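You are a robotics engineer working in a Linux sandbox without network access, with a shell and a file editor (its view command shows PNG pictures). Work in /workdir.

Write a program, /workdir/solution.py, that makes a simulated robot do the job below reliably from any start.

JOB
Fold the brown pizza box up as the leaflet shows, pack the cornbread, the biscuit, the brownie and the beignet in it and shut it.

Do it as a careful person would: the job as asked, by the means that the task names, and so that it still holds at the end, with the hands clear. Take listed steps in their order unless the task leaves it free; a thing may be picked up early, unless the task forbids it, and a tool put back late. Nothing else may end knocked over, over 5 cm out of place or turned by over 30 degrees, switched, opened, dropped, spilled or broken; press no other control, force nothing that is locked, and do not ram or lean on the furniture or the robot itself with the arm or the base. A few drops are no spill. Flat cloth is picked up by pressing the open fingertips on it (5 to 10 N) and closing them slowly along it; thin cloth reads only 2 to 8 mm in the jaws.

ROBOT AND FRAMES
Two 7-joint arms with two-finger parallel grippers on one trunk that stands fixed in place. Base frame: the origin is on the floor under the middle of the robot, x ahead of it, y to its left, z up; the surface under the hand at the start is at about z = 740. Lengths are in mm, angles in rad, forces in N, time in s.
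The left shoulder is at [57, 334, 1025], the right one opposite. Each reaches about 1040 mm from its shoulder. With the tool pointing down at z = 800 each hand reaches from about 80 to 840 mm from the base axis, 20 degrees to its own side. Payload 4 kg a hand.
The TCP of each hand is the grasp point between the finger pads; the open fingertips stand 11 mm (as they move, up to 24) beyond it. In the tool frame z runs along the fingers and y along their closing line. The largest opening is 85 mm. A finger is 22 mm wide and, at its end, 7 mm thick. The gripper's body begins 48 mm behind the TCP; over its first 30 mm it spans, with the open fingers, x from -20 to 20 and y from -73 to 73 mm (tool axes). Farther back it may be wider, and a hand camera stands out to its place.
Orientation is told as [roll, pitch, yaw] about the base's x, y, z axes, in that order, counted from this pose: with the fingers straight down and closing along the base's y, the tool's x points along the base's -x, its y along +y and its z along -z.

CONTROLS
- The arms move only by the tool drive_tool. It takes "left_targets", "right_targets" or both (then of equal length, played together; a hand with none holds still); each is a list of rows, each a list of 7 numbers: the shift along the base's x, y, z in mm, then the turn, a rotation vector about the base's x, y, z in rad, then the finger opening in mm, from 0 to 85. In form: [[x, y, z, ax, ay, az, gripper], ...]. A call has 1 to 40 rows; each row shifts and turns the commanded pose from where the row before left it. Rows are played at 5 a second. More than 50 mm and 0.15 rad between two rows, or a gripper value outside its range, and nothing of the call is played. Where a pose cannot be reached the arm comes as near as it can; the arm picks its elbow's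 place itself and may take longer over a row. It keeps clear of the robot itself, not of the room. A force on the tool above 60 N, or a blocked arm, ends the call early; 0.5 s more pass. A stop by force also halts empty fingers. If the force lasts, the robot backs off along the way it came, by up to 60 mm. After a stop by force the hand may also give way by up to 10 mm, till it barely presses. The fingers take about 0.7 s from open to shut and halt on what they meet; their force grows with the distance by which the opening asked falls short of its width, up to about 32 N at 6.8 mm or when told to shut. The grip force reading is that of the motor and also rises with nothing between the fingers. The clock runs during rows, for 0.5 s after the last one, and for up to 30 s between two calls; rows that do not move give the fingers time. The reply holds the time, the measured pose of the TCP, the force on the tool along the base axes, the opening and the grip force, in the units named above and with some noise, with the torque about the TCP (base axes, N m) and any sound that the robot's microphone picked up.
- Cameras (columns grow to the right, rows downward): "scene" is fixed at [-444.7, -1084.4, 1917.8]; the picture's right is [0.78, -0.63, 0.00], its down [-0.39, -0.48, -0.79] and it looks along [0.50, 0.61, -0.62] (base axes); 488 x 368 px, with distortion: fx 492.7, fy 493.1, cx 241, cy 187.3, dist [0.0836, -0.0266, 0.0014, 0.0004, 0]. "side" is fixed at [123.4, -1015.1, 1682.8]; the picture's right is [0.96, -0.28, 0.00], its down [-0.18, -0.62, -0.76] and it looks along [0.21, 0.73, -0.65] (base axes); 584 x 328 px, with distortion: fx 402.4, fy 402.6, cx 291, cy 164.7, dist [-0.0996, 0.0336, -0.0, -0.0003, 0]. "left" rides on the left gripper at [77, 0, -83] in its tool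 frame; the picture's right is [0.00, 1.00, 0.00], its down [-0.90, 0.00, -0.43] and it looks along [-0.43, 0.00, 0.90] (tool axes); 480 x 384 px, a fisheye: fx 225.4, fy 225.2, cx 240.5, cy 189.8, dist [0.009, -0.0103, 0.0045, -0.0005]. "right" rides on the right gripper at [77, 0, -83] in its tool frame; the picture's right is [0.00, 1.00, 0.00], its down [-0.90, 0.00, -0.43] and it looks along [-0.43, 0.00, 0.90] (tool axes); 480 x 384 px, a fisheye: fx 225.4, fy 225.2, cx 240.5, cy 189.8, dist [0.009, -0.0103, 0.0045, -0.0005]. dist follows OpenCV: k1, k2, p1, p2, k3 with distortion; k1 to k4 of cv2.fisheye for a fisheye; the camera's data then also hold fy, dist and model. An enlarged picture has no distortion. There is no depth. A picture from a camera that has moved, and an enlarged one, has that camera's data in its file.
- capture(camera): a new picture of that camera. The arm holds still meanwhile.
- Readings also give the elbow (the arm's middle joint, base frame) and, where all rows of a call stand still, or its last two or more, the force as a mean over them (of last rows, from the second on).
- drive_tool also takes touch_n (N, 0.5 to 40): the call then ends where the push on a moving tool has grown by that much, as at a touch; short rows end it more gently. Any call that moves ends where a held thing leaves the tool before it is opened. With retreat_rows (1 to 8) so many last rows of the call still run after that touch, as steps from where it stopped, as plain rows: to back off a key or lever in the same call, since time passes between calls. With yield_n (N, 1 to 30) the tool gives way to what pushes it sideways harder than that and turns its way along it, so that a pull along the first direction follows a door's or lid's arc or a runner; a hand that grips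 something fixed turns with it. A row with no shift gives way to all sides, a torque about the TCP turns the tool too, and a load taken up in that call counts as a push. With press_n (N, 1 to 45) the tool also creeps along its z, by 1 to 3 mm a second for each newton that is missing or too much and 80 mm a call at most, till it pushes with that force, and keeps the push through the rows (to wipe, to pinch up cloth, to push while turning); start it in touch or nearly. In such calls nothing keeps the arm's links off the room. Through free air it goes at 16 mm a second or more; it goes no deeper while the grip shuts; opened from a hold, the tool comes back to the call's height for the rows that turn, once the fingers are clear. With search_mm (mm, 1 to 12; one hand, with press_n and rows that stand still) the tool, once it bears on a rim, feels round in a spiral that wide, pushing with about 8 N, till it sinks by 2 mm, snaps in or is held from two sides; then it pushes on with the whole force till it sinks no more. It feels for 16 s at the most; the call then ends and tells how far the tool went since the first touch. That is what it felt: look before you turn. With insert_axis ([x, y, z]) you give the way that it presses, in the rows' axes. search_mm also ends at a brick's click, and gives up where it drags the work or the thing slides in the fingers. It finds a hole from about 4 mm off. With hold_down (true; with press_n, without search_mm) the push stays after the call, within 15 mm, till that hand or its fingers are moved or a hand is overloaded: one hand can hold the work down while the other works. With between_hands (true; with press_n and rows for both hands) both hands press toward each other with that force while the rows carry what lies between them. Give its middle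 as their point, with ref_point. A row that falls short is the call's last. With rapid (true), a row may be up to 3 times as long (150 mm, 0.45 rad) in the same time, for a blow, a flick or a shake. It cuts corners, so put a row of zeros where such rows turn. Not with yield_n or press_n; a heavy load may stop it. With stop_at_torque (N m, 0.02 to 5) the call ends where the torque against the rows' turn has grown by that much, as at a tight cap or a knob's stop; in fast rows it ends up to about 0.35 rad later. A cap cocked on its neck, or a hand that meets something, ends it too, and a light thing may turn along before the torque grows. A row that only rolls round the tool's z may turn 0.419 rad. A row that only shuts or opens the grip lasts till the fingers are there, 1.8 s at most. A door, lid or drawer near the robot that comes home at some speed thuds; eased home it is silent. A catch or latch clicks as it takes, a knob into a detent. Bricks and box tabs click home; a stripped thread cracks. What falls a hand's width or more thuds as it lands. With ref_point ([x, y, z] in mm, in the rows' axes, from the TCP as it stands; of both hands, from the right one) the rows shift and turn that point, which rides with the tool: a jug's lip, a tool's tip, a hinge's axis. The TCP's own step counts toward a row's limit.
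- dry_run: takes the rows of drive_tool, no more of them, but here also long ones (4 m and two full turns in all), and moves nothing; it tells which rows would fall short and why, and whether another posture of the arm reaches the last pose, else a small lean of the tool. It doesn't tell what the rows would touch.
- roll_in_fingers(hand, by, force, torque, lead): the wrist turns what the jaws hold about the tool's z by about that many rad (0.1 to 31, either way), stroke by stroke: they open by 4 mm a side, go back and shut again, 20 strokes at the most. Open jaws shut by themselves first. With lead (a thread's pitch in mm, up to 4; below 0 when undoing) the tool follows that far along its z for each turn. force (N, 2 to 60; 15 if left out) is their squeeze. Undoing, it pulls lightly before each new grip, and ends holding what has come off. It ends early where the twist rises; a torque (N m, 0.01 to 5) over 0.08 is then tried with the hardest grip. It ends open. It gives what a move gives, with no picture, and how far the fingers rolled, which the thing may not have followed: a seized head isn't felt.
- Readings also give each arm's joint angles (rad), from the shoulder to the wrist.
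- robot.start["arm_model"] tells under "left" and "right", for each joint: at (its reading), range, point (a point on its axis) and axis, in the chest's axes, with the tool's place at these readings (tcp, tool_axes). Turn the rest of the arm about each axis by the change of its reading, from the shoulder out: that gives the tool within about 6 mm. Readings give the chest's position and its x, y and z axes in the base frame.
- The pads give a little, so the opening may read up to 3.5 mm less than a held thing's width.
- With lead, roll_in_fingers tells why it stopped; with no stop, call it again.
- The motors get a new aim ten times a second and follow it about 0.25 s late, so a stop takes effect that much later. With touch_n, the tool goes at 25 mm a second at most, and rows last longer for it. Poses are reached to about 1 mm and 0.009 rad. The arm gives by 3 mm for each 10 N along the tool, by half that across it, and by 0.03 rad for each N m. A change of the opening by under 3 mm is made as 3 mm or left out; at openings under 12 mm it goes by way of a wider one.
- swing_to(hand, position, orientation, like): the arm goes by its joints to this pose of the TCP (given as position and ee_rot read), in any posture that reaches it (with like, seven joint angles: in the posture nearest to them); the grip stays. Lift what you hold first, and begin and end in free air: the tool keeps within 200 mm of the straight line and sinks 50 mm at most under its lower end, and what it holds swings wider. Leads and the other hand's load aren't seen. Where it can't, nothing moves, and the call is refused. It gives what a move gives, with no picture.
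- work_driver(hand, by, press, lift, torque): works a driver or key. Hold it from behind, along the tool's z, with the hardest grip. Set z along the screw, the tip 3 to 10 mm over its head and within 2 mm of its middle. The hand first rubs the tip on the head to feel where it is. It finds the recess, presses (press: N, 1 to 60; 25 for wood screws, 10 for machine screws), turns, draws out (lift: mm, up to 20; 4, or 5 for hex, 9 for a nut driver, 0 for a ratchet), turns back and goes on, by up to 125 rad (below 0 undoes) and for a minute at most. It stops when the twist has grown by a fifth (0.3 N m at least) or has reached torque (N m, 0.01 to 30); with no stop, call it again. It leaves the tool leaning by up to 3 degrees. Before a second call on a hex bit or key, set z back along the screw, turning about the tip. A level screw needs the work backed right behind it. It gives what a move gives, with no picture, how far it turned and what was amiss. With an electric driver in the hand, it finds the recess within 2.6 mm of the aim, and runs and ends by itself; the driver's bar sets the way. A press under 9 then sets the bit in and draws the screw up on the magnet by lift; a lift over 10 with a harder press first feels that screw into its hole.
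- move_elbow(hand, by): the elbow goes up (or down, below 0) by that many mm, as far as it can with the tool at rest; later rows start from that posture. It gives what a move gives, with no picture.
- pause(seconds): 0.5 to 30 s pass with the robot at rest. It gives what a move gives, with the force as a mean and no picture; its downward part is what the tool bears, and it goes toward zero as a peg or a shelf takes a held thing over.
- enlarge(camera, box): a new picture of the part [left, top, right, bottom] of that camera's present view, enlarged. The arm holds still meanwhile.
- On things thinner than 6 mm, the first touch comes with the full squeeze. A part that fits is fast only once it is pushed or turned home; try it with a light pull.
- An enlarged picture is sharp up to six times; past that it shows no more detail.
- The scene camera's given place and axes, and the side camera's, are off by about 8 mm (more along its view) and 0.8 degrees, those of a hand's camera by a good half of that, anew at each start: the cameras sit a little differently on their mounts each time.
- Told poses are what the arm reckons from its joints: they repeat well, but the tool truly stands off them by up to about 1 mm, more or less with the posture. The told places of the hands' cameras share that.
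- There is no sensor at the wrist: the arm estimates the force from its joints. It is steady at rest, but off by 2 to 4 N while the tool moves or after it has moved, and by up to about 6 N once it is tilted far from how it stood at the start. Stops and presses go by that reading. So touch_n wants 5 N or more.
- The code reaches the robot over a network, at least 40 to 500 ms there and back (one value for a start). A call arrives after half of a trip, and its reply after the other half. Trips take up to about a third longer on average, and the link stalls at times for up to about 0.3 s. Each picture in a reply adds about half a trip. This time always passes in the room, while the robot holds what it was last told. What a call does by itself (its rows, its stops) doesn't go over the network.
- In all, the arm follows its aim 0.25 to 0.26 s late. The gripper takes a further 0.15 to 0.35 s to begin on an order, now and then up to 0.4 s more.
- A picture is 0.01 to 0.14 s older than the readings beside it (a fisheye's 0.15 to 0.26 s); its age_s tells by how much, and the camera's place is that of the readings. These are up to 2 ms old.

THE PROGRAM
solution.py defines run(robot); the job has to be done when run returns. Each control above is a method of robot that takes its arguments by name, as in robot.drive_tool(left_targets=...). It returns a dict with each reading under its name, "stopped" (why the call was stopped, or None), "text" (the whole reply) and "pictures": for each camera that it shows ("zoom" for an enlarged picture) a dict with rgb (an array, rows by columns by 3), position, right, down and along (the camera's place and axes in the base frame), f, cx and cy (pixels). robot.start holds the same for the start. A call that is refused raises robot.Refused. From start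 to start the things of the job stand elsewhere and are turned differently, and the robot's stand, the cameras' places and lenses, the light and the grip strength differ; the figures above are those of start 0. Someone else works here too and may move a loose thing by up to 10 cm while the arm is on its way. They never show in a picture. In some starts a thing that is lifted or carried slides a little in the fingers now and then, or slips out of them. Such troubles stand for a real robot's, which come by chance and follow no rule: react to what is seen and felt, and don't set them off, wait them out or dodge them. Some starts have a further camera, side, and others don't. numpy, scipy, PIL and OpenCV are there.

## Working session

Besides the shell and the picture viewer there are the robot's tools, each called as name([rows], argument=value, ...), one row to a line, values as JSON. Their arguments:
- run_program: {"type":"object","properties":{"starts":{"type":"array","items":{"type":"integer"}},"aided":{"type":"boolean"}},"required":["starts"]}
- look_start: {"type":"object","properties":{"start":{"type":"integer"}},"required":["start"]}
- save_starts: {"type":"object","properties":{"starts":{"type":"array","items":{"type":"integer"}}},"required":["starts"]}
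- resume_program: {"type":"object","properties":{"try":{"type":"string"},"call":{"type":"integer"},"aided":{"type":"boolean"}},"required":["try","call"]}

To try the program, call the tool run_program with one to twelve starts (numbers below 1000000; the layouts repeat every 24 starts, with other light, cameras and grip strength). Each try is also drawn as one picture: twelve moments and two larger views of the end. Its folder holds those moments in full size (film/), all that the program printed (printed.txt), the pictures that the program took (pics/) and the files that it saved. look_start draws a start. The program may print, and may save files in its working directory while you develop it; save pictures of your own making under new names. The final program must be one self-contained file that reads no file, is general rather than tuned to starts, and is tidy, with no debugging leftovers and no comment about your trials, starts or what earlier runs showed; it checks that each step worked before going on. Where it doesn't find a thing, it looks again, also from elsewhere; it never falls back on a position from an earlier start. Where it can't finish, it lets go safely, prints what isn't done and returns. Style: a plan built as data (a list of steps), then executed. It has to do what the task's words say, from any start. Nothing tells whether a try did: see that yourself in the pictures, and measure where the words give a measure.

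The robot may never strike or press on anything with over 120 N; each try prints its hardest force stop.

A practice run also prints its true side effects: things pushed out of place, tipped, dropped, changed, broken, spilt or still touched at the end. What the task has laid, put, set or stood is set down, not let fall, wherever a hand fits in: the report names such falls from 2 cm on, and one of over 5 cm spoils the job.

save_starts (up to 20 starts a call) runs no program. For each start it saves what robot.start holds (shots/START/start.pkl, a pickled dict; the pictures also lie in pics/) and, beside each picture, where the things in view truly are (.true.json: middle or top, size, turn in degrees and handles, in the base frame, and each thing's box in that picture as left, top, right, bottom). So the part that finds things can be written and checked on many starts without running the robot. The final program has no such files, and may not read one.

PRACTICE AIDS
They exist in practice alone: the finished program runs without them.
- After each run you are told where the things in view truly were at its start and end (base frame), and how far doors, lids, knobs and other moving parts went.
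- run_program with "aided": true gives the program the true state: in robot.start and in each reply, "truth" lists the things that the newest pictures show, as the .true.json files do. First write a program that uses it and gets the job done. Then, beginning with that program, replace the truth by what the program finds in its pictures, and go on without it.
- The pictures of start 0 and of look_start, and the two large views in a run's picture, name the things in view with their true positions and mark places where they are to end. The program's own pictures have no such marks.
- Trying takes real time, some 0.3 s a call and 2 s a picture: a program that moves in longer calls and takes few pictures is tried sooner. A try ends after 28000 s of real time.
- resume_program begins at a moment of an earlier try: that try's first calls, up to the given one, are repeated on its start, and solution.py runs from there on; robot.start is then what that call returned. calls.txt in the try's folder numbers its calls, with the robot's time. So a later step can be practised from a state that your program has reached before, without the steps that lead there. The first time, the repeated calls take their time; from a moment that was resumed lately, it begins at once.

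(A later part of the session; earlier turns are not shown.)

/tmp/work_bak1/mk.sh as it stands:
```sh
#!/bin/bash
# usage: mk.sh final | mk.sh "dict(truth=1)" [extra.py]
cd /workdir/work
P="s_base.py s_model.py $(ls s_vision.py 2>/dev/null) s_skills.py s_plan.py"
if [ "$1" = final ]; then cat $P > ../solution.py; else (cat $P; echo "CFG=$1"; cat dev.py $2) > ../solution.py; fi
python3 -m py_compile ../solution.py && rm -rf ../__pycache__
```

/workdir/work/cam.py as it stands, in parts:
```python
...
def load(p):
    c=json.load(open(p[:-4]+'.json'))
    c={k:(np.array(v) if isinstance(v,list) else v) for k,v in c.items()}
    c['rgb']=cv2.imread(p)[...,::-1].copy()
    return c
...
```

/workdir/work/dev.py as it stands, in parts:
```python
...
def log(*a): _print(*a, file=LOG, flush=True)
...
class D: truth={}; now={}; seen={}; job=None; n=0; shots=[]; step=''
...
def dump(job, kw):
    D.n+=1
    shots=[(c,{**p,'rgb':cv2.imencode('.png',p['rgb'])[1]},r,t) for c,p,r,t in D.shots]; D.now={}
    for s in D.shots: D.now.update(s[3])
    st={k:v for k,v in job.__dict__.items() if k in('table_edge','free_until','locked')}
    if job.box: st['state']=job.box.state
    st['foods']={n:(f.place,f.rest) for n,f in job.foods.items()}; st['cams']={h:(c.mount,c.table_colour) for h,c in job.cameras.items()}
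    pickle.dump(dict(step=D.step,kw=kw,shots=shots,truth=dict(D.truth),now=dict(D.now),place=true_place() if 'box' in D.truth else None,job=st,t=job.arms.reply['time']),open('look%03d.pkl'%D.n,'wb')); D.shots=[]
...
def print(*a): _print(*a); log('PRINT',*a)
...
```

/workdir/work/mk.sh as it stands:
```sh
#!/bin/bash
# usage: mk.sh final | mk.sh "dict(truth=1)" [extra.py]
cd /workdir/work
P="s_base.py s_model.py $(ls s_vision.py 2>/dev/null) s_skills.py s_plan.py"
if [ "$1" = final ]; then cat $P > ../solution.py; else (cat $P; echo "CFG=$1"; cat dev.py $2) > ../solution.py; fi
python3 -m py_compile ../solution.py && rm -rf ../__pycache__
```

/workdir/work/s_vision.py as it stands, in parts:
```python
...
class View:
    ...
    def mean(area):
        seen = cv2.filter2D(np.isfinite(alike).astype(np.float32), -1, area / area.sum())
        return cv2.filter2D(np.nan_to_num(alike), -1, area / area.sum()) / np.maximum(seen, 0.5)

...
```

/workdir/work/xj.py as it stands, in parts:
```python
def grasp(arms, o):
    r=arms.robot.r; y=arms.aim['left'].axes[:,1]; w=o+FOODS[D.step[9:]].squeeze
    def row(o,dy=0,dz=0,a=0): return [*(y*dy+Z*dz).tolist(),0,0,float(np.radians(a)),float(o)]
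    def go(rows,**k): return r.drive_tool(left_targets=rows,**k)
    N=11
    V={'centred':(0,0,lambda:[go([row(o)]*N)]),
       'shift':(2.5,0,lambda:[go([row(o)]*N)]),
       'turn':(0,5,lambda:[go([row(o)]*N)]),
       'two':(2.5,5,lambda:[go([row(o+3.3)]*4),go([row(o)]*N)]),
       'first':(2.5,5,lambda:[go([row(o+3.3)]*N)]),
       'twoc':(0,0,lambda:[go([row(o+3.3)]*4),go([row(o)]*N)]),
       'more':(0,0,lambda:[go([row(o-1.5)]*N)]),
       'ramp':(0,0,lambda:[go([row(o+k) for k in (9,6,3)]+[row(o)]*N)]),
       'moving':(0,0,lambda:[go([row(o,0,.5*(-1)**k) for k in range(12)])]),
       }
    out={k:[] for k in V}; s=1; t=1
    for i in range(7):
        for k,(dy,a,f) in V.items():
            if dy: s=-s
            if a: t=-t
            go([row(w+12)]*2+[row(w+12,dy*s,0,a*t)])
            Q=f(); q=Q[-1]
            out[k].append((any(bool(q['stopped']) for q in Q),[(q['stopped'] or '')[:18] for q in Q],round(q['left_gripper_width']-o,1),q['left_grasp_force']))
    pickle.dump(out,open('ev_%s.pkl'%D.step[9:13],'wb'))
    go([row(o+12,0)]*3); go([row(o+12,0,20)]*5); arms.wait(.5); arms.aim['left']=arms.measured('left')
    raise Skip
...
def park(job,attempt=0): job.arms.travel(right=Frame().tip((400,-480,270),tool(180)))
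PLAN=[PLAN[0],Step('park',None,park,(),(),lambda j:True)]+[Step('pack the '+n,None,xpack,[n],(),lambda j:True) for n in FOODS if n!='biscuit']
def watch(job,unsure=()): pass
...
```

run_program(starts=[61,54,67,69])

```text
start 61: the program ran to its end; ended at 1021 s after 471 calls; force stops 0; side effects: none; picture: runs/048_start61/film.png
truly, at the start (base frame, mm): brown pizza box middle [453.0, -252.0, 741.0], turned 175.0 degrees; cornbread middle [318.0, 201.0, 764.0], turned -72.0 degrees; brown pizza box inside top [453.0, -254.0, 743.0], turned 175.0 degrees; biscuit middle [339.0, 119.0, 765.0], turned -76.0 degrees; brownie middle [400.0, 222.0, 762.0], turned -79.0 degrees; beignet middle [421.0, 140.0, 764.0], turned -69.0 degrees; brown pizza box left side middle [566.0, -261.0, 741.0], turned to -0.0 degrees (shut 90.0, open 0.0); brown pizza box left back ear middle [557.0, -378.0, 741.0], turned to 0.0 degrees (shut 90.0, open 0.0); brown pizza box back wall middle [443.0, -371.0, 741.0], turned to -0.0 degrees (shut 90.0, open 0.0); brown pizza box left front ear middle [576.0, -144.0, 741.0], turned to -0.0 degrees (shut 90.0, open 0.0); box leaflet middle [590.0, 238.0, 873.0], turned -89.0 degrees; brown pizza box left lid wing middle [537.0, -496.0, 741.0], turned to 0.0 degrees (shut 90.0, open 0.0); brown pizza box front wall middle [462.0, -133.0, 741.0], turned to -0.0 degrees (shut 90.0, open 0.0); brown pizza box lid middle [434.0, -485.0, 741.0], turned to 0.0 degrees (shut 90.0, open 0.0); brown pizza box right side middle [339.0, -243.0, 741.0], turned to -0.0 degrees (shut 90.0, open 0.0); brown pizza box wall top middle [465.0, -102.0, 741.0], turned to -0.0 degrees (shut 90.0, open 0.0)
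truly, at the end (base frame, mm): brown pizza box middle [453.0, -252.0, 741.0], turned 175.0 degrees; cornbread middle [312.0, 206.0, 764.0], turned -74.0 degrees; brown pizza box inside top [453.0, -254.0, 743.0], turned 175.0 degrees; biscuit middle [339.0, 119.0, 765.0], turned -76.0 degrees; brownie middle [394.0, 237.0, 762.0], turned -82.0 degrees; beignet middle [418.0, 143.0, 764.0], turned -70.0 degrees; blue serving board middle [369.0, 170.0, 745.0], turned -76.0 degrees; box leaflet middle [590.0, 238.0, 873.0], turned -89.0 degrees; brown pizza box inner wall middle [467.0, -72.0, 741.0], turned to -0.0 degrees (shut 90.0, open 0.0); brown pizza box wall top middle [465.0, -102.0, 741.0], turned to -0.0 degrees (shut 90.0, open 0.0); brown pizza box lid middle [434.0, -485.0, 741.0], turned to 0.0 degrees (shut 90.0, open 0.0); brown pizza box right lid wing middle [330.0, -480.0, 741.0], turned to 0.0 degrees (shut 90.0, open 0.0); brown pizza box right front ear middle [348.0, -126.0, 741.0], turned to -0.0 degrees (shut 90.0, open 0.0); brown pizza box front wall middle [462.0, -133.0, 741.0], turned to -0.0 degrees (shut 90.0, open 0.0); brown pizza box lid flap middle [425.0, -594.0, 741.0], turned to 0.0 degrees (shut 90.0, open 0.0); brown pizza box back wall middle [443.0, -371.0, 741.0], turned to -0.0 degrees (shut 90.0, open 0.0)
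truly, parts that move: brown pizza box left side turns from 90 (shut) to 0 (open) degrees: -0 at the start, -0 to -0 on the way, -0 at the end; brown pizza box left back ear turns from 90 (shut) to 0 (open) degrees: 0 at the start, 0 to 0 on the way, 0 at the end; brown pizza box back wall turns from 90 (shut) to 0 (open) degrees: -0 at the start, -0 to -0 on the way, -0 at the end; brown pizza box left front ear turns from 90 (shut) to 0 (open) degrees: -0 at the start, -0 to -0 on the way, -0 at the end; brown pizza box left lid wing turns from 90 (shut) to 0 (open) degrees: 0 at the start, 0 to 0 on the way, 0 at the end; brown pizza box front wall turns from 90 (shut) to 0 (open) degrees: -0 at the start, -0 to -0 on the way, -0 at the end; brown pizza box lid turns from 90 (shut) to 0 (open) degrees: 0 at the start, 0 to 0 on the way, 0 at the end; brown pizza box right side turns from 90 (shut) to 0 (open) degrees: -0 at the start, -0 to -0 on the way, -0 at the end
The box is folded, packed and shut.

start 54: the program ran to its end; ended at 699 s after 328 calls; force stops 0; side effects: none; picture: runs/048_start54/film.png
truly, at the start (base frame, mm): brown pizza box middle [524.0, -257.0, 741.0], turned 177.0 degrees; cornbread middle [418.0, 132.0, 764.0], turned 87.0 degrees; brown pizza box inside top [524.0, -259.0, 743.0], turned 177.0 degrees; biscuit middle [428.0, 216.0, 765.0], turned 83.0 degrees; brownie middle [334.0, 141.0, 762.0], turned 80.0 degrees; beignet middle [344.0, 226.0, 764.0], turned 90.0 degrees; box leaflet middle [589.0, 185.0, 873.0], turned -90.0 degrees; brown pizza box right side middle [410.0, -250.0, 741.0], turned to -0.0 degrees (shut 90.0, open 0.0); blue serving board middle [381.0, 179.0, 745.0], turned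 83.0 degrees; brown pizza box back wall middle [517.0, -376.0, 741.0], turned to -0.0 degrees (shut 90.0, open 0.0); brown pizza box right back ear middle [403.0, -368.0, 741.0], turned to 0.0 degrees (shut 90.0, open 0.0); brown pizza box front wall middle [531.0, -138.0, 741.0], turned to -0.0 degrees (shut 90.0, open 0.0); brown pizza box right front ear middle [417.0, -133.0, 741.0], turned to -0.0 degrees (shut 90.0, open 0.0); brown pizza box left side middle [638.0, -264.0, 741.0], turned to -0.0 degrees (shut 90.0, open 0.0); brown pizza box wall top middle [533.0, -107.0, 741.0], turned to -0.0 degrees (shut 90.0, open 0.0); brown pizza box left back ear middle [631.0, -381.0, 741.0], turned to 0.0 degrees (shut 90.0, open 0.0)
truly, at the end (base frame, mm): brown pizza box middle [524.0, -257.0, 741.0], turned 177.0 degrees; cornbread middle [416.0, 136.0, 764.0], turned 84.0 degrees; brown pizza box inside top [524.0, -259.0, 743.0], turned 177.0 degrees; biscuit middle [428.0, 216.0, 765.0], turned 83.0 degrees; brownie middle [338.0, 162.0, 762.0], turned 79.0 degrees; beignet middle [344.0, 226.0, 764.0], turned 90.0 degrees; blue serving board middle [381.0, 179.0, 745.0], turned 83.0 degrees; box leaflet middle [589.0, 185.0, 873.0], turned -90.0 degrees; brown pizza box right lid wing middle [407.0, -487.0, 741.0], turned to 0.0 degrees (shut 90.0, open 0.0); brown pizza box lid middle [510.0, -490.0, 741.0], turned to 0.0 degrees (shut 90.0, open 0.0); brown pizza box right back ear middle [403.0, -368.0, 741.0], turned to 0.0 degrees (shut 90.0, open 0.0); brown pizza box back wall middle [517.0, -376.0, 741.0], turned to -0.0 degrees (shut 90.0, open 0.0); brown pizza box lid flap middle [504.0, -599.0, 741.0], turned to 0.0 degrees (shut 90.0,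 open 0.0); brown pizza box left lid wing middle [613.0, -499.0, 741.0], turned to 0.0 degrees (shut 90.0, open 0.0); brown pizza box right side middle [410.0, -250.0, 741.0], turned to -0.0 degrees (shut 90.0, open 0.0); brown pizza box inner wall middle [534.0, -77.0, 741.0], turned to -0.0 degrees (shut 90.0, open 0.0)
truly, parts that move: brown pizza box right side turns from 90 (shut) to 0 (open) degrees: -0 at the start, -0 to -0 on the way, -0 at the end; brown pizza box back wall turns from 90 (shut) to 0 (open) degrees: -0 at the start, -0 to -0 on the way, -0 at the end; brown pizza box right back ear turns from 90 (shut) to 0 (open) degrees: 0 at the start, 0 to 0 on the way, 0 at the end; brown pizza box front wall turns from 90 (shut) to 0 (open) degrees: -0 at the start, -0 to -0 on the way, -0 at the end; brown pizza box right front ear turns from 90 (shut) to 0 (open) degrees: -0 at the start, -0 to -0 on the way, -0 at the end; brown pizza box left side turns from 90 (shut) to 0 (open) degrees: -0 at the start, -0 to -0 on the way, -0 at the end; brown pizza box wall top turns from 90 (shut) to 0 (open) degrees: -0 at the start, -0 to -0 on the way, -0 at the end; brown pizza box left back ear turns from 90 (shut) to 0 (open) degrees: 0 at the start, 0 to 0 on the way, 0 at the end
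pack the beignet: the beignet has been moved
The box is folded, packed and shut.

start 67: the program ran to its end; ended at 828 s after 328 calls; force stops 0; side effects: none; picture: runs/048_start67/film.png
truly, at the start (base frame, mm): brown pizza box middle [455.0, -216.0, 741.0], turned 177.0 degrees; cornbread middle [335.0, 167.0, 764.0], turned -82.0 degrees; brown pizza box inside top [455.0, -218.0, 743.0], turned 177.0 degrees; biscuit middle [341.0, 82.0, 765.0], turned -86.0 degrees; brownie middle [420.0, 173.0, 762.0], turned -89.0 degrees; beignet middle [426.0, 88.0, 764.0], turned -79.0 degrees; box leaflet middle [587.0, 237.0, 873.0], turned -91.0 degrees; brown pizza box left side middle [569.0, -222.0, 741.0], turned to -0.0 degrees (shut 90.0, open 0.0); brown pizza box front wall middle [461.0, -97.0, 741.0], turned to -0.0 degrees (shut 90.0, open 0.0); brown pizza box left front ear middle [575.0, -105.0, 741.0], turned to -0.0 degrees (shut 90.0, open 0.0); brown pizza box wall top middle [463.0, -66.0, 741.0], turned to -0.0 degrees (shut 90.0, open 0.0); brown pizza box inner wall middle [465.0, -36.0, 741.0], turned to -0.0 degrees (shut 90.0, open 0.0); brown pizza box back wall middle [448.0, -335.0, 741.0], turned to -0.0 degrees (shut 90.0, open 0.0); brown pizza box left back ear middle [562.0, -340.0, 741.0], turned to 0.0 degrees (shut 90.0, open 0.0); brown pizza box right side middle [341.0, -210.0, 741.0], turned to -0.0 degrees (shut 90.0, open 0.0); brown pizza box right front ear middle [348.0, -92.0, 741.0], turned to -0.0 degrees (shut 90.0, open 0.0)
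truly, at the end (base frame, mm): brown pizza box middle [455.0, -216.0, 741.0], turned 177.0 degrees; cornbread middle [332.0, 173.0, 764.0], turned -84.0 degrees; brown pizza box inside top [455.0, -218.0, 743.0], turned 177.0 degrees; biscuit middle [341.0, 82.0, 765.0], turned -86.0 degrees; brownie middle [417.0, 188.0, 762.0], turned -92.0 degrees; beignet middle [418.0, 117.0, 764.0], turned -79.0 degrees; blue serving board middle [380.0, 127.0, 745.0], turned -86.0 degrees; brown pizza box inner wall middle [465.0, -36.0, 741.0], turned to -0.0 degrees (shut 90.0, open 0.0); brown pizza box wall top middle [463.0, -66.0, 741.0], turned to -0.0 degrees (shut 90.0, open 0.0); box leaflet middle [587.0, 237.0, 873.0], turned -91.0 degrees; brown pizza box front wall middle [461.0, -97.0, 741.0], turned to -0.0 degrees (shut 90.0, open 0.0); brown pizza box right front ear middle [348.0, -92.0, 741.0], turned to -0.0 degrees (shut 90.0, open 0.0); brown pizza box left front ear middle [575.0, -105.0, 741.0], turned to -0.0 degrees (shut 90.0, open 0.0); brown pizza box lid middle [442.0, -449.0, 741.0], turned to 0.0 degrees (shut 90.0, open 0.0); brown pizza box right lid wing middle [338.0, -447.0, 741.0], turned to 0.0 degrees (shut 90.0, open 0.0); brown pizza box lid flap middle [436.0, -558.0, 741.0], turned to 0.0 degrees (shut 90.0, open 0.0)
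truly, parts that move: brown pizza box left side turns from 90 (shut) to 0 (open) degrees: -0 at the start, -0 to -0 on the way, -0 at the end; brown pizza box front wall turns from 90 (shut) to 0 (open) degrees: -0 at the start, -0 to -0 on the way, -0 at the end; brown pizza box left front ear turns from 90 (shut) to 0 (open) degrees: -0 at the start, -0 to -0 on the way, -0 at the end; brown pizza box wall top turns from 90 (shut) to 0 (open) degrees: -0 at the start, -0 to -0 on the way, -0 at the end; brown pizza box inner wall turns from 90 (shut) to 0 (open) degrees: -0 at the start, -0 to -0 on the way, -0 at the end; brown pizza box back wall turns from 90 (shut) to 0 (open) degrees: -0 at the start, -0 to -0 on the way, -0 at the end; brown pizza box left back ear turns from 90 (shut) to 0 (open) degrees: 0 at the start, 0 to 0 on the way, 0 at the end; brown pizza box right side turns from 90 (shut) to 0 (open) degrees: -0 at the start, -0 to -0 on the way, -0 at the end
pack the beignet: the beignet has been moved
The box is folded, packed and shut.

start 69: the program ran to its end; ended at 1049 s after 471 calls; force stops 0; side effects: none; picture: runs/048_start69/film.png
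truly, at the start (base frame, mm): brown pizza box middle [425.0, -194.0, 741.0], turned -151.0 degrees; cornbread middle [333.0, 211.0, 764.0], turned -81.0 degrees; brown pizza box inside top [426.0, -196.0, 743.0], turned -151.0 degrees; biscuit middle [340.0, 126.0, 765.0], turned -85.0 degrees; brownie middle [418.0, 218.0, 762.0], turned -88.0 degrees; beignet middle [425.0, 133.0, 764.0], turned -78.0 degrees; box leaflet middle [589.0, 285.0, 873.0], turned -90.0 degrees; blue serving board middle [379.0, 172.0, 745.0], turned -85.0 degrees; brown pizza box back wall middle [483.0, -298.0, 741.0], turned to -0.0 degrees (shut 90.0, open 0.0); brown pizza box left back ear middle [582.0, -241.0, 741.0], turned to 0.0 degrees (shut 90.0, open 0.0); brown pizza box left side middle [525.0, -139.0, 741.0], turned to -0.0 degrees (shut 90.0, open 0.0); brown pizza box right back ear middle [383.0, -352.0, 741.0], turned to 0.0 degrees (shut 90.0, open 0.0); brown pizza box right side middle [325.0, -250.0, 741.0], turned to -0.0 degrees (shut 90.0, open 0.0); brown pizza box lid middle [538.0, -398.0, 741.0], turned to 0.0 degrees (shut 90.0, open 0.0); brown pizza box left lid wing middle [631.0, -350.0, 741.0], turned to 0.0 degrees (shut 90.0, open 0.0); brown pizza box front wall middle [367.0, -90.0, 741.0], turned to -0.0 degrees (shut 90.0, open 0.0)
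truly, at the end (base frame, mm): brown pizza box middle [425.0, -194.0, 741.0], turned -151.0 degrees; cornbread middle [333.0, 216.0, 764.0], turned -86.0 degrees; brown pizza box inside top [426.0, -196.0, 743.0], turned -151.0 degrees; biscuit middle [340.0, 126.0, 765.0], turned -85.0 degrees; brownie middle [415.0, 223.0, 762.0], turned -94.0 degrees; beignet middle [422.0, 139.0, 764.0], turned -80.0 degrees; blue serving board middle [379.0, 172.0, 745.0], turned -85.0 degrees; brown pizza box left front ear middle [467.0, -36.0, 741.0], turned to -0.0 degrees (shut 90.0, open 0.0); box leaflet middle [589.0, 285.0, 873.0], turned -90.0 degrees; brown pizza box inner wall middle [337.0, -36.0, 741.0], turned to -0.0 degrees (shut 90.0, open 0.0); brown pizza box wall top middle [352.0, -63.0, 741.0], turned to -0.0 degrees (shut 90.0, open 0.0); brown pizza box front wall middle [367.0, -90.0, 741.0], turned to -0.0 degrees (shut 90.0, open 0.0); brown pizza box right lid wing middle [450.0, -451.0, 741.0], turned to 0.0 degrees (shut 90.0, open 0.0); brown pizza box right back ear middle [383.0, -352.0, 741.0], turned to 0.0 degrees (shut 90.0, open 0.0); brown pizza box left side middle [525.0, -139.0, 741.0], turned to -0.0 degrees (shut 90.0, open 0.0); brown pizza box lid middle [538.0, -398.0, 741.0], turned to 0.0 degrees (shut 90.0, open 0.0)
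truly, parts that move: brown pizza box back wall turns from 90 (shut) to 0 (open) degrees: -0 at the start, -0 to -0 on the way, -0 at the end; brown pizza box left back ear turns from 90 (shut) to 0 (open) degrees: 0 at the start, 0 to 0 on the way, 0 at the end; brown pizza box left side turns from 90 (shut) to 0 (open) degrees: -0 at the start, -0 to -0 on the way, -0 at the end; brown pizza box right back ear turns from 90 (shut) to 0 (open) degrees: 0 at the start, 0 to 0 on the way, 0 at the end; brown pizza box right side turns from 90 (shut) to 0 (open) degrees: -0 at the start, -0 to -0 on the way, -0 at the end; brown pizza box lid turns from 90 (shut) to 0 (open) degrees: 0 at the start, 0 to 0 on the way, 0 at the end; brown pizza box left lid wing turns from 90 (shut) to 0 (open) degrees: 0 at the start, 0 to 0 on the way, 0 at the end; brown pizza box front wall turns from 90 (shut) to 0 (open) degrees: -0 at the start, -0 to -0 on the way, -0 at the end
The box is folded, packed and shut.
```

```bash
cd /workdir/runs; grep -hE "PRINT|Error" 048*/log.txt | cut -c1-100; cat > ../work/ev.py <<'EOF'
import glob,pickle,sys,collections
T=collections.defaultdict(lambda:[0,0])
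for f in sorted(glob.glob('/workdir/runs/%s*/ev_*.pkl'%sys.argv[1])):
    d=pickle.load(open(f,'rb'))
    print(f.split('/')[3][4:],f[-8:-4],*[k+':'+''.join('x' if e[0] else '.' for e in v) for k,v in d.items()],'F%.1f'%(sum(e[3] for e in list(d.values())[0])/len(list(d.values())[0])))
    for k,v in d.items(): T[k][0]+=sum(e[0] for e in v); T[k][1]+=len(v)
print(dict(T))
print(collections.Counter((k,tuple(e[1])) for f in glob.glob('/workdir/runs/%s*/ev_*.pkl'%sys.argv[1]) for k,v in pickle.load(open(f,'rb')).items() for e in v if e[0]))
EOF
python3 ../work/ev.py 048
```

```text
PRINT pack the beignet: the beignet has been moved
PRINT The box is folded, packed and shut.
PRINT The box is folded, packed and shut.
PRINT pack the beignet: the beignet has been moved
PRINT The box is folded, packed and shut.
PRINT The box is folded, packed and shut.
start54 brow centred:x.....x shift:.....x. turn:...x... two:....... first:....... twoc:x.x...x more:.....x. ramp:....... moving:..x...x F1.1
start54 corn centred:.xx.... shift:....x.x turn:....... two:xxxxxxx first:....... twoc:....... more:....... ramp:....... moving:....... F2.3
start61 beig centred:x..x... shift:xx..... turn:....... two:xxxx..x first:....... twoc:....... more:....... ramp:.xxx.x. moving:.xx.... F2.4
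start61 brow centred:....x.. shift:...x.x. turn:x..x... two:xxx.... first:....... twoc:xxx.... more:..x.... ramp:....... moving:..x.... F1.0
start61 corn centred:..x.... shift:xxx.... turn:....... two:..xxx.x first:....... twoc:....... more:....... ramp:....... moving:....x.. F2.4
start67 brow centred:....... shift:.x..... turn:..x..x. two:....... first:.x..... twoc:x..x... more:....... ramp:....... moving:..x.x.. F1.1
start67 corn centred:....... shift:..x.... turn:....... two:.xx.xxx first:....... twoc:....... more:....... ramp:....... moving:....... F2.2
start69 beig centred:.x..... shift:.x..... turn:.....xx two:x.xx... first:....... twoc:...x.x. more:....... ramp:...xx.x moving:x..x..x F2.4
start69 brow centred:....... shift:x...... turn:...x... two:.xxxx.. first:....... twoc:.....xx more:.x....x ramp:....... moving:.x....x F1.3
start69 corn centred:x...... shift:....x.. turn:.....x. two:.x....x first:....... twoc:....... more:....... ramp:.x..xx. moving:.x..... F2.3
{'centred': [10, 70], 'shift': [15, 70], 'turn': [9, 70], 'two': [33, 70], 'first': [1, 70], 'twoc': [12, 70], 'more': [4, 70], 'ramp': [10, 70], 'moving': [14, 70]}
Counter({('two', ('', 'stopped in row 8 (')): 17, ('two', ('', 'stopped in row 9 (')): 8, ('ramp', ('stopped in row 11 ',)): 7, ('moving', ('stopped in row 7 (',)): 5, ('shift', ('stopped in row 7 (',)): 4, ('shift', ('stopped in row 6 (',)): 4, ('shift', ('stopped in row 8 (',)): 4, ('centred', ('stopped in row 5 (',)): 3, ('twoc', ('', 'stopped in row 6 (')): 3, ('more', ('stopped in row 6 (',)): 3, ('centred', ('stopped in row 6 (',)): 3, ('two', ('', 'stopped in row 6 (')): 3, ('moving', ('stopped in row 5 (',)): 3, ('twoc', ('', 'stopped in row 8 (')): 3, ('shift', ('stopped in row 5 (',)): 2, ('turn', ('stopped in row 6 (',)): 2, ('ramp',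 ('stopped in row 10 ',)): 2, ('centred', ('stopped in row 9 (',)): 2, ('twoc', ('stopped in row 4 (', '')): 2, ('moving', ('stopped in row 6 (',)): 2, ('moving', ('stopped in row 12 ',)): 2, ('turn', ('stopped in row 5 (',)): 2, ('centred', ('stopped in row 8 (',)): 2, ('turn', ('stopped in row 7 (',)): 2, ('two', ('', 'stopped in row 7 (')): 2, ('twoc', ('', 'stopped in row 9 (')): 2, ('two', ('', 'stopped in row 5 (')): 1, ('twoc', ('', 'stopped in row 7 (')): 1, ('ramp', ('stopped in row 13 ',)): 1, ('moving', ('stopped in row 8 (',)): 1, ('turn', ('stopped in row 11 ',)): 1, ('turn', ('stopped in row 9 (',)): 1, ('first', ('stopped in row 6 (',)): 1, ('shift', ('stopped in row 11 ',)): 1, ('two', ('stopped in row 3 (', '')): 1, ('twoc', ('', 'stopped in row 5 (')): 1, ('turn', ('stopped in row 8 (',)): 1, ('two', ('', 'stopped in row 10 ')): 1, ('moving', ('stopped in row 10 ',)): 1, ('more', ('stopped in row 7 (',)): 1})
```

```bash
cd /workdir/runs; python3 - <<'EOF'
import glob,pickle
for f in sorted(glob.glob('/workdir/runs/048*/ev_*.pkl')):
    d=pickle.load(open(f,'rb'))
    if f.split('/')[3][-2:] in('54',): continue
    print(f.split('/')[3][4:],f[-8:-4])
    for k in ('centred','two','more'):
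        print('   ',k,*[('!' if e[0] else '')+'%.1f/%.0f'%(e[2],e[3]) for e in d[k]],end=' |')
    print()
EOF
grep -n "" 048_start61/calls.txt | sed -n '25,46p' | awk '{t=$2; printf "%.1f ", t-p; p=t}'
```

```text
start61 beig
    centred !1.4/3 1.9/3 1.2/3 !1.4/3 1.2/2 1.2/3 1.2/2 |    two !3.5/1 !0.3/0 !9.5/2 !9.9/1 1.2/2 1.2/1 !9.5/1 |    more 1.2/6 0.7/5 0.7/5 0.7/4 0.3/5 0.3/3 0.7/5 |
start61 brow
    centred 0.8/2 0.1/1 0.1/2 0.3/1 !0.3/0 -0.4/1 0.1/1 |    two !1.2/1 !1.2/1 !0.8/1 0.1/1 0.3/1 -0.4/1 0.3/1 |    more -1.3/2 -1.5/2 !-0.4/2 -1.3/1 -1.3/1 -1.5/2 -0.4/2 |
start61 corn
    centred 0.6/2 1.8/3 !1.8/2 1.6/4 1.6/3 1.1/1 1.6/2 |    two 0.6/2 1.1/2 !3.4/2 !0.6/2 !1.1/1 0.6/2 !1.1/0 |    more 1.1/6 1.1/5 1.1/7 1.1/6 0.6/6 1.1/4 1.1/6 |
start67 brow
    centred 0.8/1 0.8/2 0.8/1 0.4/1 0.8/1 0.4/1 0.8/1 |    two 0.8/2 1.2/1 0.8/1 0.8/1 0.4/2 0.4/1 0.8/0 |    more 0.0/2 0.0/2 0.0/1 0.0/3 0.0/2 0.0/2 -0.4/3 |
start67 corn
    centred 1.1/1 1.5/3 1.9/2 1.9/3 1.5/2 1.5/2 1.5/2 |    two 0.7/2 !5.1/2 !9.9/0 1.1/2 !2.7/0 !2.3/0 !1.9/1 |    more 1.1/5 1.1/5 1.5/5 1.1/5 1.1/5 1.5/5 1.1/5 |
start69 beig
    centred 1.1/3 !5.1/2 1.4/3 1.4/2 1.1/2 0.8/2 1.1/2 |    two !9.9/1 1.4/2 !1.4/5 !9.4/1 0.8/1 0.8/1 0.8/1 |    more 0.8/6 0.8/5 1.1/5 0.3/5 0.8/3 0.3/4 0.8/3 |
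start69 brow
    centred 0.9/1 -0.1/2 -0.1/1 -0.1/1 -0.4/1 -0.1/1 -0.4/1 |    two -0.4/3 !0.4/1 !1.5/0 !1.5/2 !1.5/0 -0.4/2 -0.4/1 |    more -0.4/2 !0.4/3 -0.7/1 -0.7/1 -0.7/2 -0.7/2 !-0.4/6 |
start69 corn
    centred !0.2/6 1.2/2 1.2/2 1.2/2 0.7/2 1.2/2 1.2/2 |    two 1.2/2 !9.8/0 1.2/2 1.5/3 1.2/2 1.5/3 !2.8/2 |    more 0.7/6 0.7/5 1.2/5 0.2/4 0.7/5 0.2/5 0.7/6 |
39.0 3.2 1.6 2.0 1.6 3.2 1.6 1.7 2.8 1.6 3.2 1.6 1.7 2.8 1.6 3.2 1.6 3.8 1.5 3.4 1.6 3.0 
```

```bash
cd /workdir/work
python3 - <<'EOF'
s=open('xj.py').read()
a=s.index("    N=11"); b=s.index("    go([row(o+12,0)]*3)")
s=s[:a]+'''    L=dict(corn=[.8,1.1,1.4,1.7,2],bisc=[1.8,2.2,2.6,3],brow=[2,2.5,3,3.5],beig=[.8,1.1,1.4,1.7,2,2.3])[D.step[9:13]]
    n=0; txt=[]; out={}
    for sq in L:
        Q=[]
        for i in range(8):
            dy,a=[(1.2,0),(0,2.5),(-1.2,0),(0,-2.5)][i%4]
            go([row(w+12)]*2+[row(w+12,dy,0,a)])
            q=go([row(w-sq)]*11); Q.append((bool(q['stopped']),q['left_gripper_width']-w+sq,q['left_grasp_force']))
            n+=Q[-1][0]
            if n>=2: break
        out[sq]=Q; ok=[q for q in Q if not q[0]]
        txt.append('%.1f:'%sq+''.join('x' if q[0] else '.' for q in Q)+(' F%.1f-%.1f l%.1f'%(min(q[2] for q in ok),max(q[2] for q in ok),np.mean([q[1] for q in ok])) if ok else ''))
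        if n>=2: break
    log('XX',D.step[9:13],*txt); pickle.dump(out,open('ev_%s.pkl'%D.step[9:13],'wb'))
'''+s[b:].replace(" if n!='biscuit'","")
open('xk.py','w').write(s)
EOF
./mk.sh "dict()" xk.py; python3 smoke.py | tail -2
```

```text
The box is folded, packed and shut.
339 calls
```

run_program(starts=[70,73,51,1022], aided=true)

```text
start 70: the program ran to its end; ended at 669 s after 311 calls; force stops 0; side effects: none; picture: runs/049_start70/film.png
truly, at the start (base frame, mm): brown pizza box middle [432.0, -214.0, 741.0], turned 150.0 degrees; cornbread middle [321.0, 197.0, 764.0], turned -78.0 degrees; brown pizza box inside top [431.0, -215.0, 743.0], turned 150.0 degrees; biscuit middle [332.0, 113.0, 765.0], turned -82.0 degrees; brownie middle [405.0, 208.0, 762.0], turned -85.0 degrees; beignet middle [417.0, 124.0, 764.0], turned -75.0 degrees; box leaflet middle [588.0, 229.0, 873.0], turned -90.0 degrees; brown pizza box front wall middle [491.0, -110.0, 741.0], turned to -0.0 degrees (shut 90.0, open 0.0); brown pizza box wall top middle [506.0, -84.0, 741.0], turned to -0.0 degrees (shut 90.0, open 0.0); brown pizza box left front ear middle [589.0, -169.0, 741.0], turned to -0.0 degrees (shut 90.0, open 0.0); brown pizza box inner wall middle [521.0, -57.0, 741.0], turned to -0.0 degrees (shut 90.0, open 0.0); brown pizza box left side middle [531.0, -271.0, 741.0], turned to -0.0 degrees (shut 90.0, open 0.0); blue serving board middle [369.0, 161.0, 745.0], turned -82.0 degrees; brown pizza box right front ear middle [391.0, -55.0, 741.0], turned to -0.0 degrees (shut 90.0, open 0.0); brown pizza box right side middle [333.0, -157.0, 741.0], turned to 0.0 degrees (shut 90.0, open 0.0); brown pizza box back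 wall middle [372.0, -317.0, 741.0], turned to -0.0 degrees (shut 90.0, open 0.0)
truly, at the end (base frame, mm): brown pizza box middle [432.0, -214.0, 741.0], turned 150.0 degrees; cornbread middle [322.0, 193.0, 764.0], turned -75.0 degrees; brown pizza box inside top [431.0, -215.0, 743.0], turned 150.0 degrees; biscuit middle [332.0, 110.0, 765.0], turned -82.0 degrees; brownie middle [405.0, 208.0, 762.0], turned -85.0 degrees; beignet middle [418.0, 119.0, 764.0], turned -74.0 degrees; blue serving board middle [369.0, 161.0, 745.0], turned -82.0 degrees; box leaflet middle [588.0, 229.0, 873.0], turned -90.0 degrees; brown pizza box right front ear middle [391.0, -55.0, 741.0], turned to -0.0 degrees (shut 90.0, open 0.0); brown pizza box inner wall middle [521.0, -57.0, 741.0], turned to -0.0 degrees (shut 90.0, open 0.0); brown pizza box wall top middle [506.0, -84.0, 741.0], turned to -0.0 degrees (shut 90.0, open 0.0); brown pizza box front wall middle [491.0, -110.0, 741.0], turned to -0.0 degrees (shut 90.0, open 0.0); brown pizza box left lid wing middle [404.0, -471.0, 741.0], turned to 0.0 degrees (shut 90.0, open 0.0); brown pizza box lid middle [316.0, -416.0, 741.0], turned to 0.0 degrees (shut 90.0, open 0.0); brown pizza box left back ear middle [472.0, -373.0, 741.0], turned to 0.0 degrees (shut 90.0, open 0.0); brown pizza box right side middle [333.0, -157.0, 741.0], turned to 0.0 degrees (shut 90.0, open 0.0)
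truly, parts that move: brown pizza box front wall turns from 90 (shut) to 0 (open) degrees: -0 at the start, -0 to -0 on the way, -0 at the end; brown pizza box wall top turns from 90 (shut) to 0 (open) degrees: -0 at the start, -0 to -0 on the way, -0 at the end; brown pizza box left front ear turns from 90 (shut) to 0 (open) degrees: -0 at the start, -0 to -0 on the way, -0 at the end; brown pizza box inner wall turns from 90 (shut) to 0 (open) degrees: -0 at the start, -0 to -0 on the way, -0 at the end; brown pizza box left side turns from 90 (shut) to 0 (open) degrees: -0 at the start, -0 to -0 on the way, -0 at the end; brown pizza box right front ear turns from 90 (shut) to 0 (open) degrees: -0 at the start, -0 to -0 on the way, -0 at the end; brown pizza box right side turns from 90 (shut) to 0 (open) degrees: 0 at the start, 0 to 0 on the way, 0 at the end; brown pizza box back wall turns from 90 (shut) to 0 (open) degrees: -0 at the start, -0 to -0 on the way, -0 at the end
The box is folded, packed and shut.

start 73: the program ran to its end; ended at 510 s after 226 calls; force stops 0; side effects: none; picture: runs/049_start73/film.png
truly, at the start (base frame, mm): brown pizza box middle [494.0, -295.0, 741.0], turned 151.0 degrees; cornbread middle [327.0, 97.0, 764.0], turned -77.0 degrees; brown pizza box inside top [493.0, -296.0, 743.0], turned 151.0 degrees; biscuit middle [340.0, 13.0, 765.0], turned -81.0 degrees; brownie middle [411.0, 110.0, 762.0], turned -84.0 degrees; beignet middle [424.0, 26.0, 764.0], turned -74.0 degrees; box leaflet middle [591.0, 148.0, 873.0], turned -91.0 degrees; blue serving board middle [376.0, 61.0, 745.0], turned -81.0 degrees; brown pizza box back wall middle [436.0, -399.0, 741.0], turned to -0.0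 degrees (shut 90.0, open 0.0); brown pizza box right side middle [394.0, -239.0, 741.0], turned to -0.0 degrees (shut 90.0, open 0.0); brown pizza box right back ear middle [337.0, -342.0, 741.0], turned to 0.0 degrees (shut 90.0, open 0.0); brown pizza box left side middle [593.0, -350.0, 741.0], turned to -0.0 degrees (shut 90.0, open 0.0); brown pizza box left back ear middle [536.0, -453.0, 741.0], turned to 0.0 degrees (shut 90.0, open 0.0); brown pizza box front wall middle [551.0, -190.0, 741.0], turned to -0.0 degrees (shut 90.0, open 0.0); brown pizza box right front ear middle [451.0, -136.0, 741.0], turned to -0.0 degrees (shut 90.0, open 0.0); brown pizza box lid middle [381.0, -499.0, 741.0], turned to 0.0 degrees (shut 90.0, open 0.0)
truly, at the end (base frame, mm): brown pizza box middle [494.0, -295.0, 741.0], turned 151.0 degrees; cornbread middle [326.0, 94.0, 764.0], turned -76.0 degrees; brown pizza box inside top [493.0, -296.0, 743.0], turned 151.0 degrees; biscuit middle [338.0, 11.0, 765.0], turned -79.0 degrees; brownie middle [411.0, 110.0, 762.0], turned -81.0 degrees; beignet middle [424.0, 26.0, 764.0], turned -74.0 degrees; blue serving board middle [376.0, 61.0, 745.0], turned -81.0 degrees; box leaflet middle [591.0, 148.0, 873.0], turned -91.0 degrees; brown pizza box right front ear middle [451.0, -136.0, 741.0], turned to -0.0 degrees (shut 90.0, open 0.0); brown pizza box inner wall middle [581.0, -136.0, 741.0], turned to -0.0 degrees (shut 90.0, open 0.0); brown pizza box wall top middle [566.0, -163.0, 741.0], turned to -0.0 degrees (shut 90.0, open 0.0); brown pizza box front wall middle [551.0, -190.0, 741.0], turned to -0.0 degrees (shut 90.0, open 0.0); brown pizza box lid middle [381.0, -499.0, 741.0], turned to 0.0 degrees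 (shut 90.0, open 0.0); brown pizza box right side middle [394.0, -239.0, 741.0], turned to -0.0 degrees (shut 90.0, open 0.0); brown pizza box back wall middle [436.0, -399.0, 741.0], turned to -0.0 degrees (shut 90.0, open 0.0); brown pizza box left lid wing middle [470.0, -552.0, 741.0], turned to 0.0 degrees (shut 90.0, open 0.0)
truly, parts that move: brown pizza box back wall turns from 90 (shut) to 0 (open) degrees: -0 at the start, -0 to -0 on the way, -0 at the end; brown pizza box right side turns from 90 (shut) to 0 (open) degrees: -0 at the start, -0 to -0 on the way, -0 at the end; brown pizza box right back ear turns from 90 (shut) to 0 (open) degrees: 0 at the start, 0 to 0 on the way, 0 at the end; brown pizza box left side turns from 90 (shut) to 0 (open) degrees: -0 at the start, -0 to -0 on the way, -0 at the end; brown pizza box left back ear turns from 90 (shut) to 0 (open) degrees: 0 at the start, 0 to 0 on the way, 0 at the end; brown pizza box front wall turns from 90 (shut) to 0 (open) degrees: -0 at the start, -0 to -0 on the way, -0 at the end; brown pizza box right front ear turns from 90 (shut) to 0 (open) degrees: -0 at the start, -0 to -0 on the way, -0 at the end; brown pizza box lid turns from 90 (shut) to 0 (open) degrees: 0 at the start, 0 to 0 on the way, 0 at the end
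pack the beignet: the beignet has been moved
The box is folded, packed and shut.

start 51: the program ran to its end; ended at 739 s after 317 calls; force stops 0; side effects: none; picture: runs/049_start51/film.png
truly, at the start (base frame, mm): brown pizza box middle [474.0, -191.0, 741.0], turned 176.0 degrees; cornbread middle [322.0, 203.0, 764.0], turned -86.0 degrees; brown pizza box inside top [474.0, -193.0, 743.0], turned 176.0 degrees; biscuit middle [323.0, 118.0, 765.0], turned -90.0 degrees; brownie middle [407.0, 204.0, 762.0], turned -93.0 degrees; beignet middle [408.0, 119.0, 764.0], turned -83.0 degrees; box leaflet middle [584.0, 280.0, 873.0], turned -92.0 degrees; brown pizza box left side middle [588.0, -200.0, 741.0], turned to -0.0 degrees (shut 90.0, open 0.0); brown pizza box front wall middle [483.0, -72.0, 741.0], turned to -0.0 degrees (shut 90.0, open 0.0); brown pizza box left front ear middle [596.0, -83.0, 741.0], turned to -0.0 degrees (shut 90.0, open 0.0); brown pizza box wall top middle [485.0, -42.0, 741.0], turned to -0.0 degrees (shut 90.0, open 0.0); brown pizza box back wall middle [465.0, -310.0, 741.0], turned to -0.0 degrees (shut 90.0, open 0.0); brown pizza box right side middle [360.0, -183.0, 741.0], turned to -0.0 degrees (shut 90.0, open 0.0); brown pizza box left back ear middle [579.0, -317.0, 741.0], turned to 0.0 degrees (shut 90.0, open 0.0); brown pizza box inner wall middle [487.0, -11.0, 741.0], turned to -0.0 degrees (shut 90.0, open 0.0); brown pizza box right front ear middle [369.0, -66.0, 741.0], turned to -0.0 degrees (shut 90.0, open 0.0)
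truly, at the end (base frame, mm): brown pizza box middle [474.0, -191.0, 741.0], turned 176.0 degrees; cornbread middle [324.0, 200.0, 764.0], turned -85.0 degrees; brown pizza box inside top [474.0, -193.0, 743.0], turned 176.0 degrees; biscuit middle [323.0, 119.0, 765.0], turned -86.0 degrees; brownie middle [410.0, 204.0, 762.0], turned -92.0 degrees; beignet middle [408.0, 117.0, 764.0], turned -83.0 degrees; blue serving board middle [365.0, 161.0, 745.0], turned -90.0 degrees; brown pizza box inner wall middle [487.0, -11.0, 741.0], turned to -0.0 degrees (shut 90.0, open 0.0); brown pizza box wall top middle [485.0, -42.0, 741.0], turned to -0.0 degrees (shut 90.0, open 0.0); brown pizza box right front ear middle [369.0, -66.0, 741.0], turned to -0.0 degrees (shut 90.0, open 0.0); box leaflet middle [584.0, 280.0, 873.0], turned -92.0 degrees; brown pizza box front wall middle [483.0, -72.0, 741.0], turned to -0.0 degrees (shut 90.0, open 0.0); brown pizza box lid flap middle [448.0, -533.0, 741.0], turned to 0.0 degrees (shut 90.0, open 0.0); brown pizza box right lid wing middle [353.0, -420.0, 741.0], turned to 0.0 degrees (shut 90.0, open 0.0); brown pizza box lid middle [457.0, -424.0, 741.0], turned to 0.0 degrees (shut 90.0, open 0.0); brown pizza box left front ear middle [596.0, -83.0, 741.0], turned to -0.0 degrees (shut 90.0, open 0.0)
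truly, parts that move: brown pizza box left side turns from 90 (shut) to 0 (open) degrees: -0 at the start, -0 to -0 on the way, -0 at the end; brown pizza box front wall turns from 90 (shut) to 0 (open) degrees: -0 at the start, -0 to -0 on the way, -0 at the end; brown pizza box left front ear turns from 90 (shut) to 0 (open) degrees: -0 at the start, -0 to -0 on the way, -0 at the end; brown pizza box wall top turns from 90 (shut) to 0 (open) degrees: -0 at the start, -0 to -0 on the way, -0 at the end; brown pizza box back wall turns from 90 (shut) to 0 (open) degrees: -0 at the start, -0 to -0 on the way, -0 at the end; brown pizza box right side turns from 90 (shut) to 0 (open) degrees: -0 at the start, -0 to -0 on the way, -0 at the end; brown pizza box left back ear turns from 90 (shut) to 0 (open) degrees: 0 at the start, 0 to 0 on the way, 0 at the end; brown pizza box inner wall turns from 90 (shut) to 0 (open) degrees: -0 at the start, -0 to -0 on the way, -0 at the end
The box is folded, packed and shut.

start 1022: the program ran to its end; ended at 709 s after 302 calls; force stops 0; side effects: none; picture: runs/049_start1022/film.png
truly, at the start (base frame, mm): brown pizza box middle [450.0, -93.0, 741.0], turned -154.0 degrees; cornbread middle [399.0, 171.0, 764.0], turned 90.0 degrees; brown pizza box inside top [451.0, -94.0, 743.0], turned -154.0 degrees; biscuit middle [405.0, 256.0, 765.0], turned 86.0 degrees; brownie middle [314.0, 177.0, 762.0], turned 83.0 degrees; beignet middle [321.0, 262.0, 764.0], turned 93.0 degrees; brown pizza box left side middle [553.0, -43.0, 741.0], turned to 0.0 degrees (shut 90.0, open 0.0); brown pizza box left back ear middle [604.0, -148.0, 741.0], turned to 0.0 degrees (shut 90.0, open 0.0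); box leaflet middle [581.0, 333.0, 873.0], turned -94.0 degrees; brown pizza box back wall middle [503.0, -200.0, 741.0], turned to -0.0 degrees (shut 90.0, open 0.0); brown pizza box left front ear middle [501.0, 63.0, 741.0], turned to 0.0 degrees (shut 90.0, open 0.0); brown pizza box front wall middle [398.0, 14.0, 741.0], turned to -0.0 degrees (shut 90.0, open 0.0); brown pizza box right side middle [348.0, -143.0, 741.0], turned to -0.0 degrees (shut 90.0, open 0.0); brown pizza box wall top middle [384.0, 42.0, 741.0], turned to -0.0 degrees (shut 90.0, open 0.0); brown pizza box left lid wing middle [647.0, -260.0, 741.0], turned to 0.0 degrees (shut 90.0, open 0.0); brown pizza box right back ear middle [399.0, -249.0, 741.0], turned to 0.0 degrees (shut 90.0, open 0.0)
truly, at the end (base frame, mm): brown pizza box middle [450.0, -93.0, 741.0], turned -154.0 degrees; cornbread middle [399.0, 165.0, 764.0], turned 91.0 degrees; brown pizza box inside top [451.0, -94.0, 743.0], turned -154.0 degrees; biscuit middle [407.0, 253.0, 765.0], turned 91.0 degrees; brownie middle [335.0, 199.0, 762.0], turned 83.0 degrees; beignet middle [321.0, 259.0, 764.0], turned 94.0 degrees; blue serving board middle [360.0, 217.0, 745.0], turned 86.0 degrees; brown pizza box inner wall middle [371.0, 69.0, 741.0], turned to 0.0 degrees (shut 90.0, open 0.0); box leaflet middle [581.0, 333.0, 873.0], turned -94.0 degrees; brown pizza box wall top middle [384.0, 42.0, 741.0], turned to -0.0 degrees (shut 90.0, open 0.0); brown pizza box front wall middle [398.0, 14.0, 741.0], turned to -0.0 degrees (shut 90.0, open 0.0); brown pizza box left front ear middle [501.0, 63.0, 741.0], turned to 0.0 degrees (shut 90.0, open 0.0); brown pizza box right lid wing middle [461.0, -351.0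, 741.0], turned to 0.0 degrees (shut 90.0, open 0.0); brown pizza box right front ear middle [296.0, -37.0, 742.0], turned to -0.0 degrees (shut 90.0, open 0.0); brown pizza box lid flap middle [601.0, -401.0, 741.0], turned to -0.0 degrees (shut 90.0, open 0.0); brown pizza box right back ear middle [399.0, -249.0, 741.0], turned to 0.0 degrees (shut 90.0, open 0.0)
truly, parts that move: brown pizza box left side turns from 90 (shut) to 0 (open) degrees: 0 at the start, 0 to 0 on the way, 0 at the end; brown pizza box left back ear turns from 90 (shut) to 0 (open) degrees: 0 at the start, 0 to 0 on the way, 0 at the end; brown pizza box back wall turns from 90 (shut) to 0 (open) degrees: -0 at the start, -0 to -0 on the way, -0 at the end; brown pizza box left front ear turns from 90 (shut) to 0 (open) degrees: 0 at the start, 0 to 0 on the way, 0 at the end; brown pizza box front wall turns from 90 (shut) to 0 (open) degrees: -0 at the start, -0 to -0 on the way, -0 at the end; brown pizza box right side turns from 90 (shut) to 0 (open) degrees: -0 at the start, -0 to -0 on the way, -0 at the end; brown pizza box wall top turns from 90 (shut) to 0 (open) degrees: -0 at the start, -0 to -0 on the way, -0 at the end; brown pizza box left lid wing turns from 90 (shut) to 0 (open) degrees: 0 at the start, 0 to 0 on the way, 0 at the end
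pack the brownie: the brownie has been moved
The box is folded, packed and shut.
```

```bash
cd /workdir/runs; for d in 049*; do echo $d; grep -hE "XX|PRINT pack|Error" $d/log.txt | cut -c4-260; done
```

```text
049_start1022
corn 0.8:.....x.. F0.1-2.8 l0.6 1.1:........ F0.0-0.2 l-0.1 1.4:........ F0.0-0.7 l0.2 1.7:........ F0.0-0.7 l0.5 2.0:........ F0.0-0.8 l0.4
bisc 1.8:........ F0.0-1.2 l0.5 2.2:........ F0.0-2.0 l0.8 2.6:........ F0.1-2.5 l0.7 3.0:........ F0.7-3.6 l0.9
NT pack the brownie: the brownie has been moved
beig 0.8:........ F0.1-1.2 l0.5 1.1:........ F0.5-1.5 l0.6 1.4:........ F0.4-2.1 l0.9 1.7:.x...... F0.1-1.7 l0.5 2.0:........ F0.5-2.5 l0.6 2.3:........ F1.0-2.3 l0.7
049_start51
corn 0.8:.x...... F0.0-0.4 l0.4 1.1:........ F0.0-0.5 l0.3 1.4:........ F0.0-1.7 l0.5 1.7:........ F0.2-2.0 l0.6 2.0:.....x F0.7-2.1 l0.6
bisc 1.8:........ F0.0-0.7 l0.3 2.2:........ F0.0-2.1 l0.6 2.6:........ F0.8-2.9 l0.7 3.0:........ F1.9-3.9 l1.1
brow 2.0:.x...... F0.0-1.3 l0.0 2.5:x
beig 0.8:........ F0.0-0.4 l0.3 1.1:........ F0.0-1.2 l0.5 1.4:........ F0.1-2.1 l0.6 1.7:........ F1.4-5.9 l0.6 2.0:..x..... F0.0-5.6 l0.4 2.3:........ F0.1-0.9 l0.2
049_start70
corn 0.8:.....x.. F0.0-1.8 l0.6 1.1:........ F0.0-0.2 l-0.5 1.4:........ F0.0-0.1 l-0.2 1.7:........ F0.0-0.1 l0.1 2.0:........ F0.0-0.1 l0.4
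bisc 1.8:........ F0.1-2.0 l0.6 2.2:........ F0.8-3.0 l0.7 2.6:x....... F0.0-0.1 l0.5 3.0:........ F0.0-0.1 l-0.1
brow 2.0:.x.x F0.6-1.3 l0.5
beig 0.8:........ F0.0-1.5 l0.7 1.1:........ F0.3-1.6 l0.6 1.4:........ F0.3-5.3 l0.6 1.7:...x.... F0.1-5.2 l0.3 2.0:........ F0.0-0.1 l0.5 2.3:........ F0.0-0.8 l0.3
049_start73
corn 0.8:........ F0.2-5.2 l0.6 1.1:...x.... F0.0-5.2 l0.1 1.4:........ F0.0-0.1 l0.2 1.7:........ F0.0-0.2 l0.5 2.0:........ F0.0-0.9 l0.1
bisc 1.8:........ F0.1-2.8 l0.7 2.2:........ F0.2-3.1 l0.8 2.6:x....... F0.0-0.2 l-0.0 3.0:........ F0.0-0.1 l0.4
brow 2.0:.x...... F0.0-1.2 l0.4 2.5:.x F1.3-1.3 l0.1
NT pack the beignet: the beignet has been moved
```

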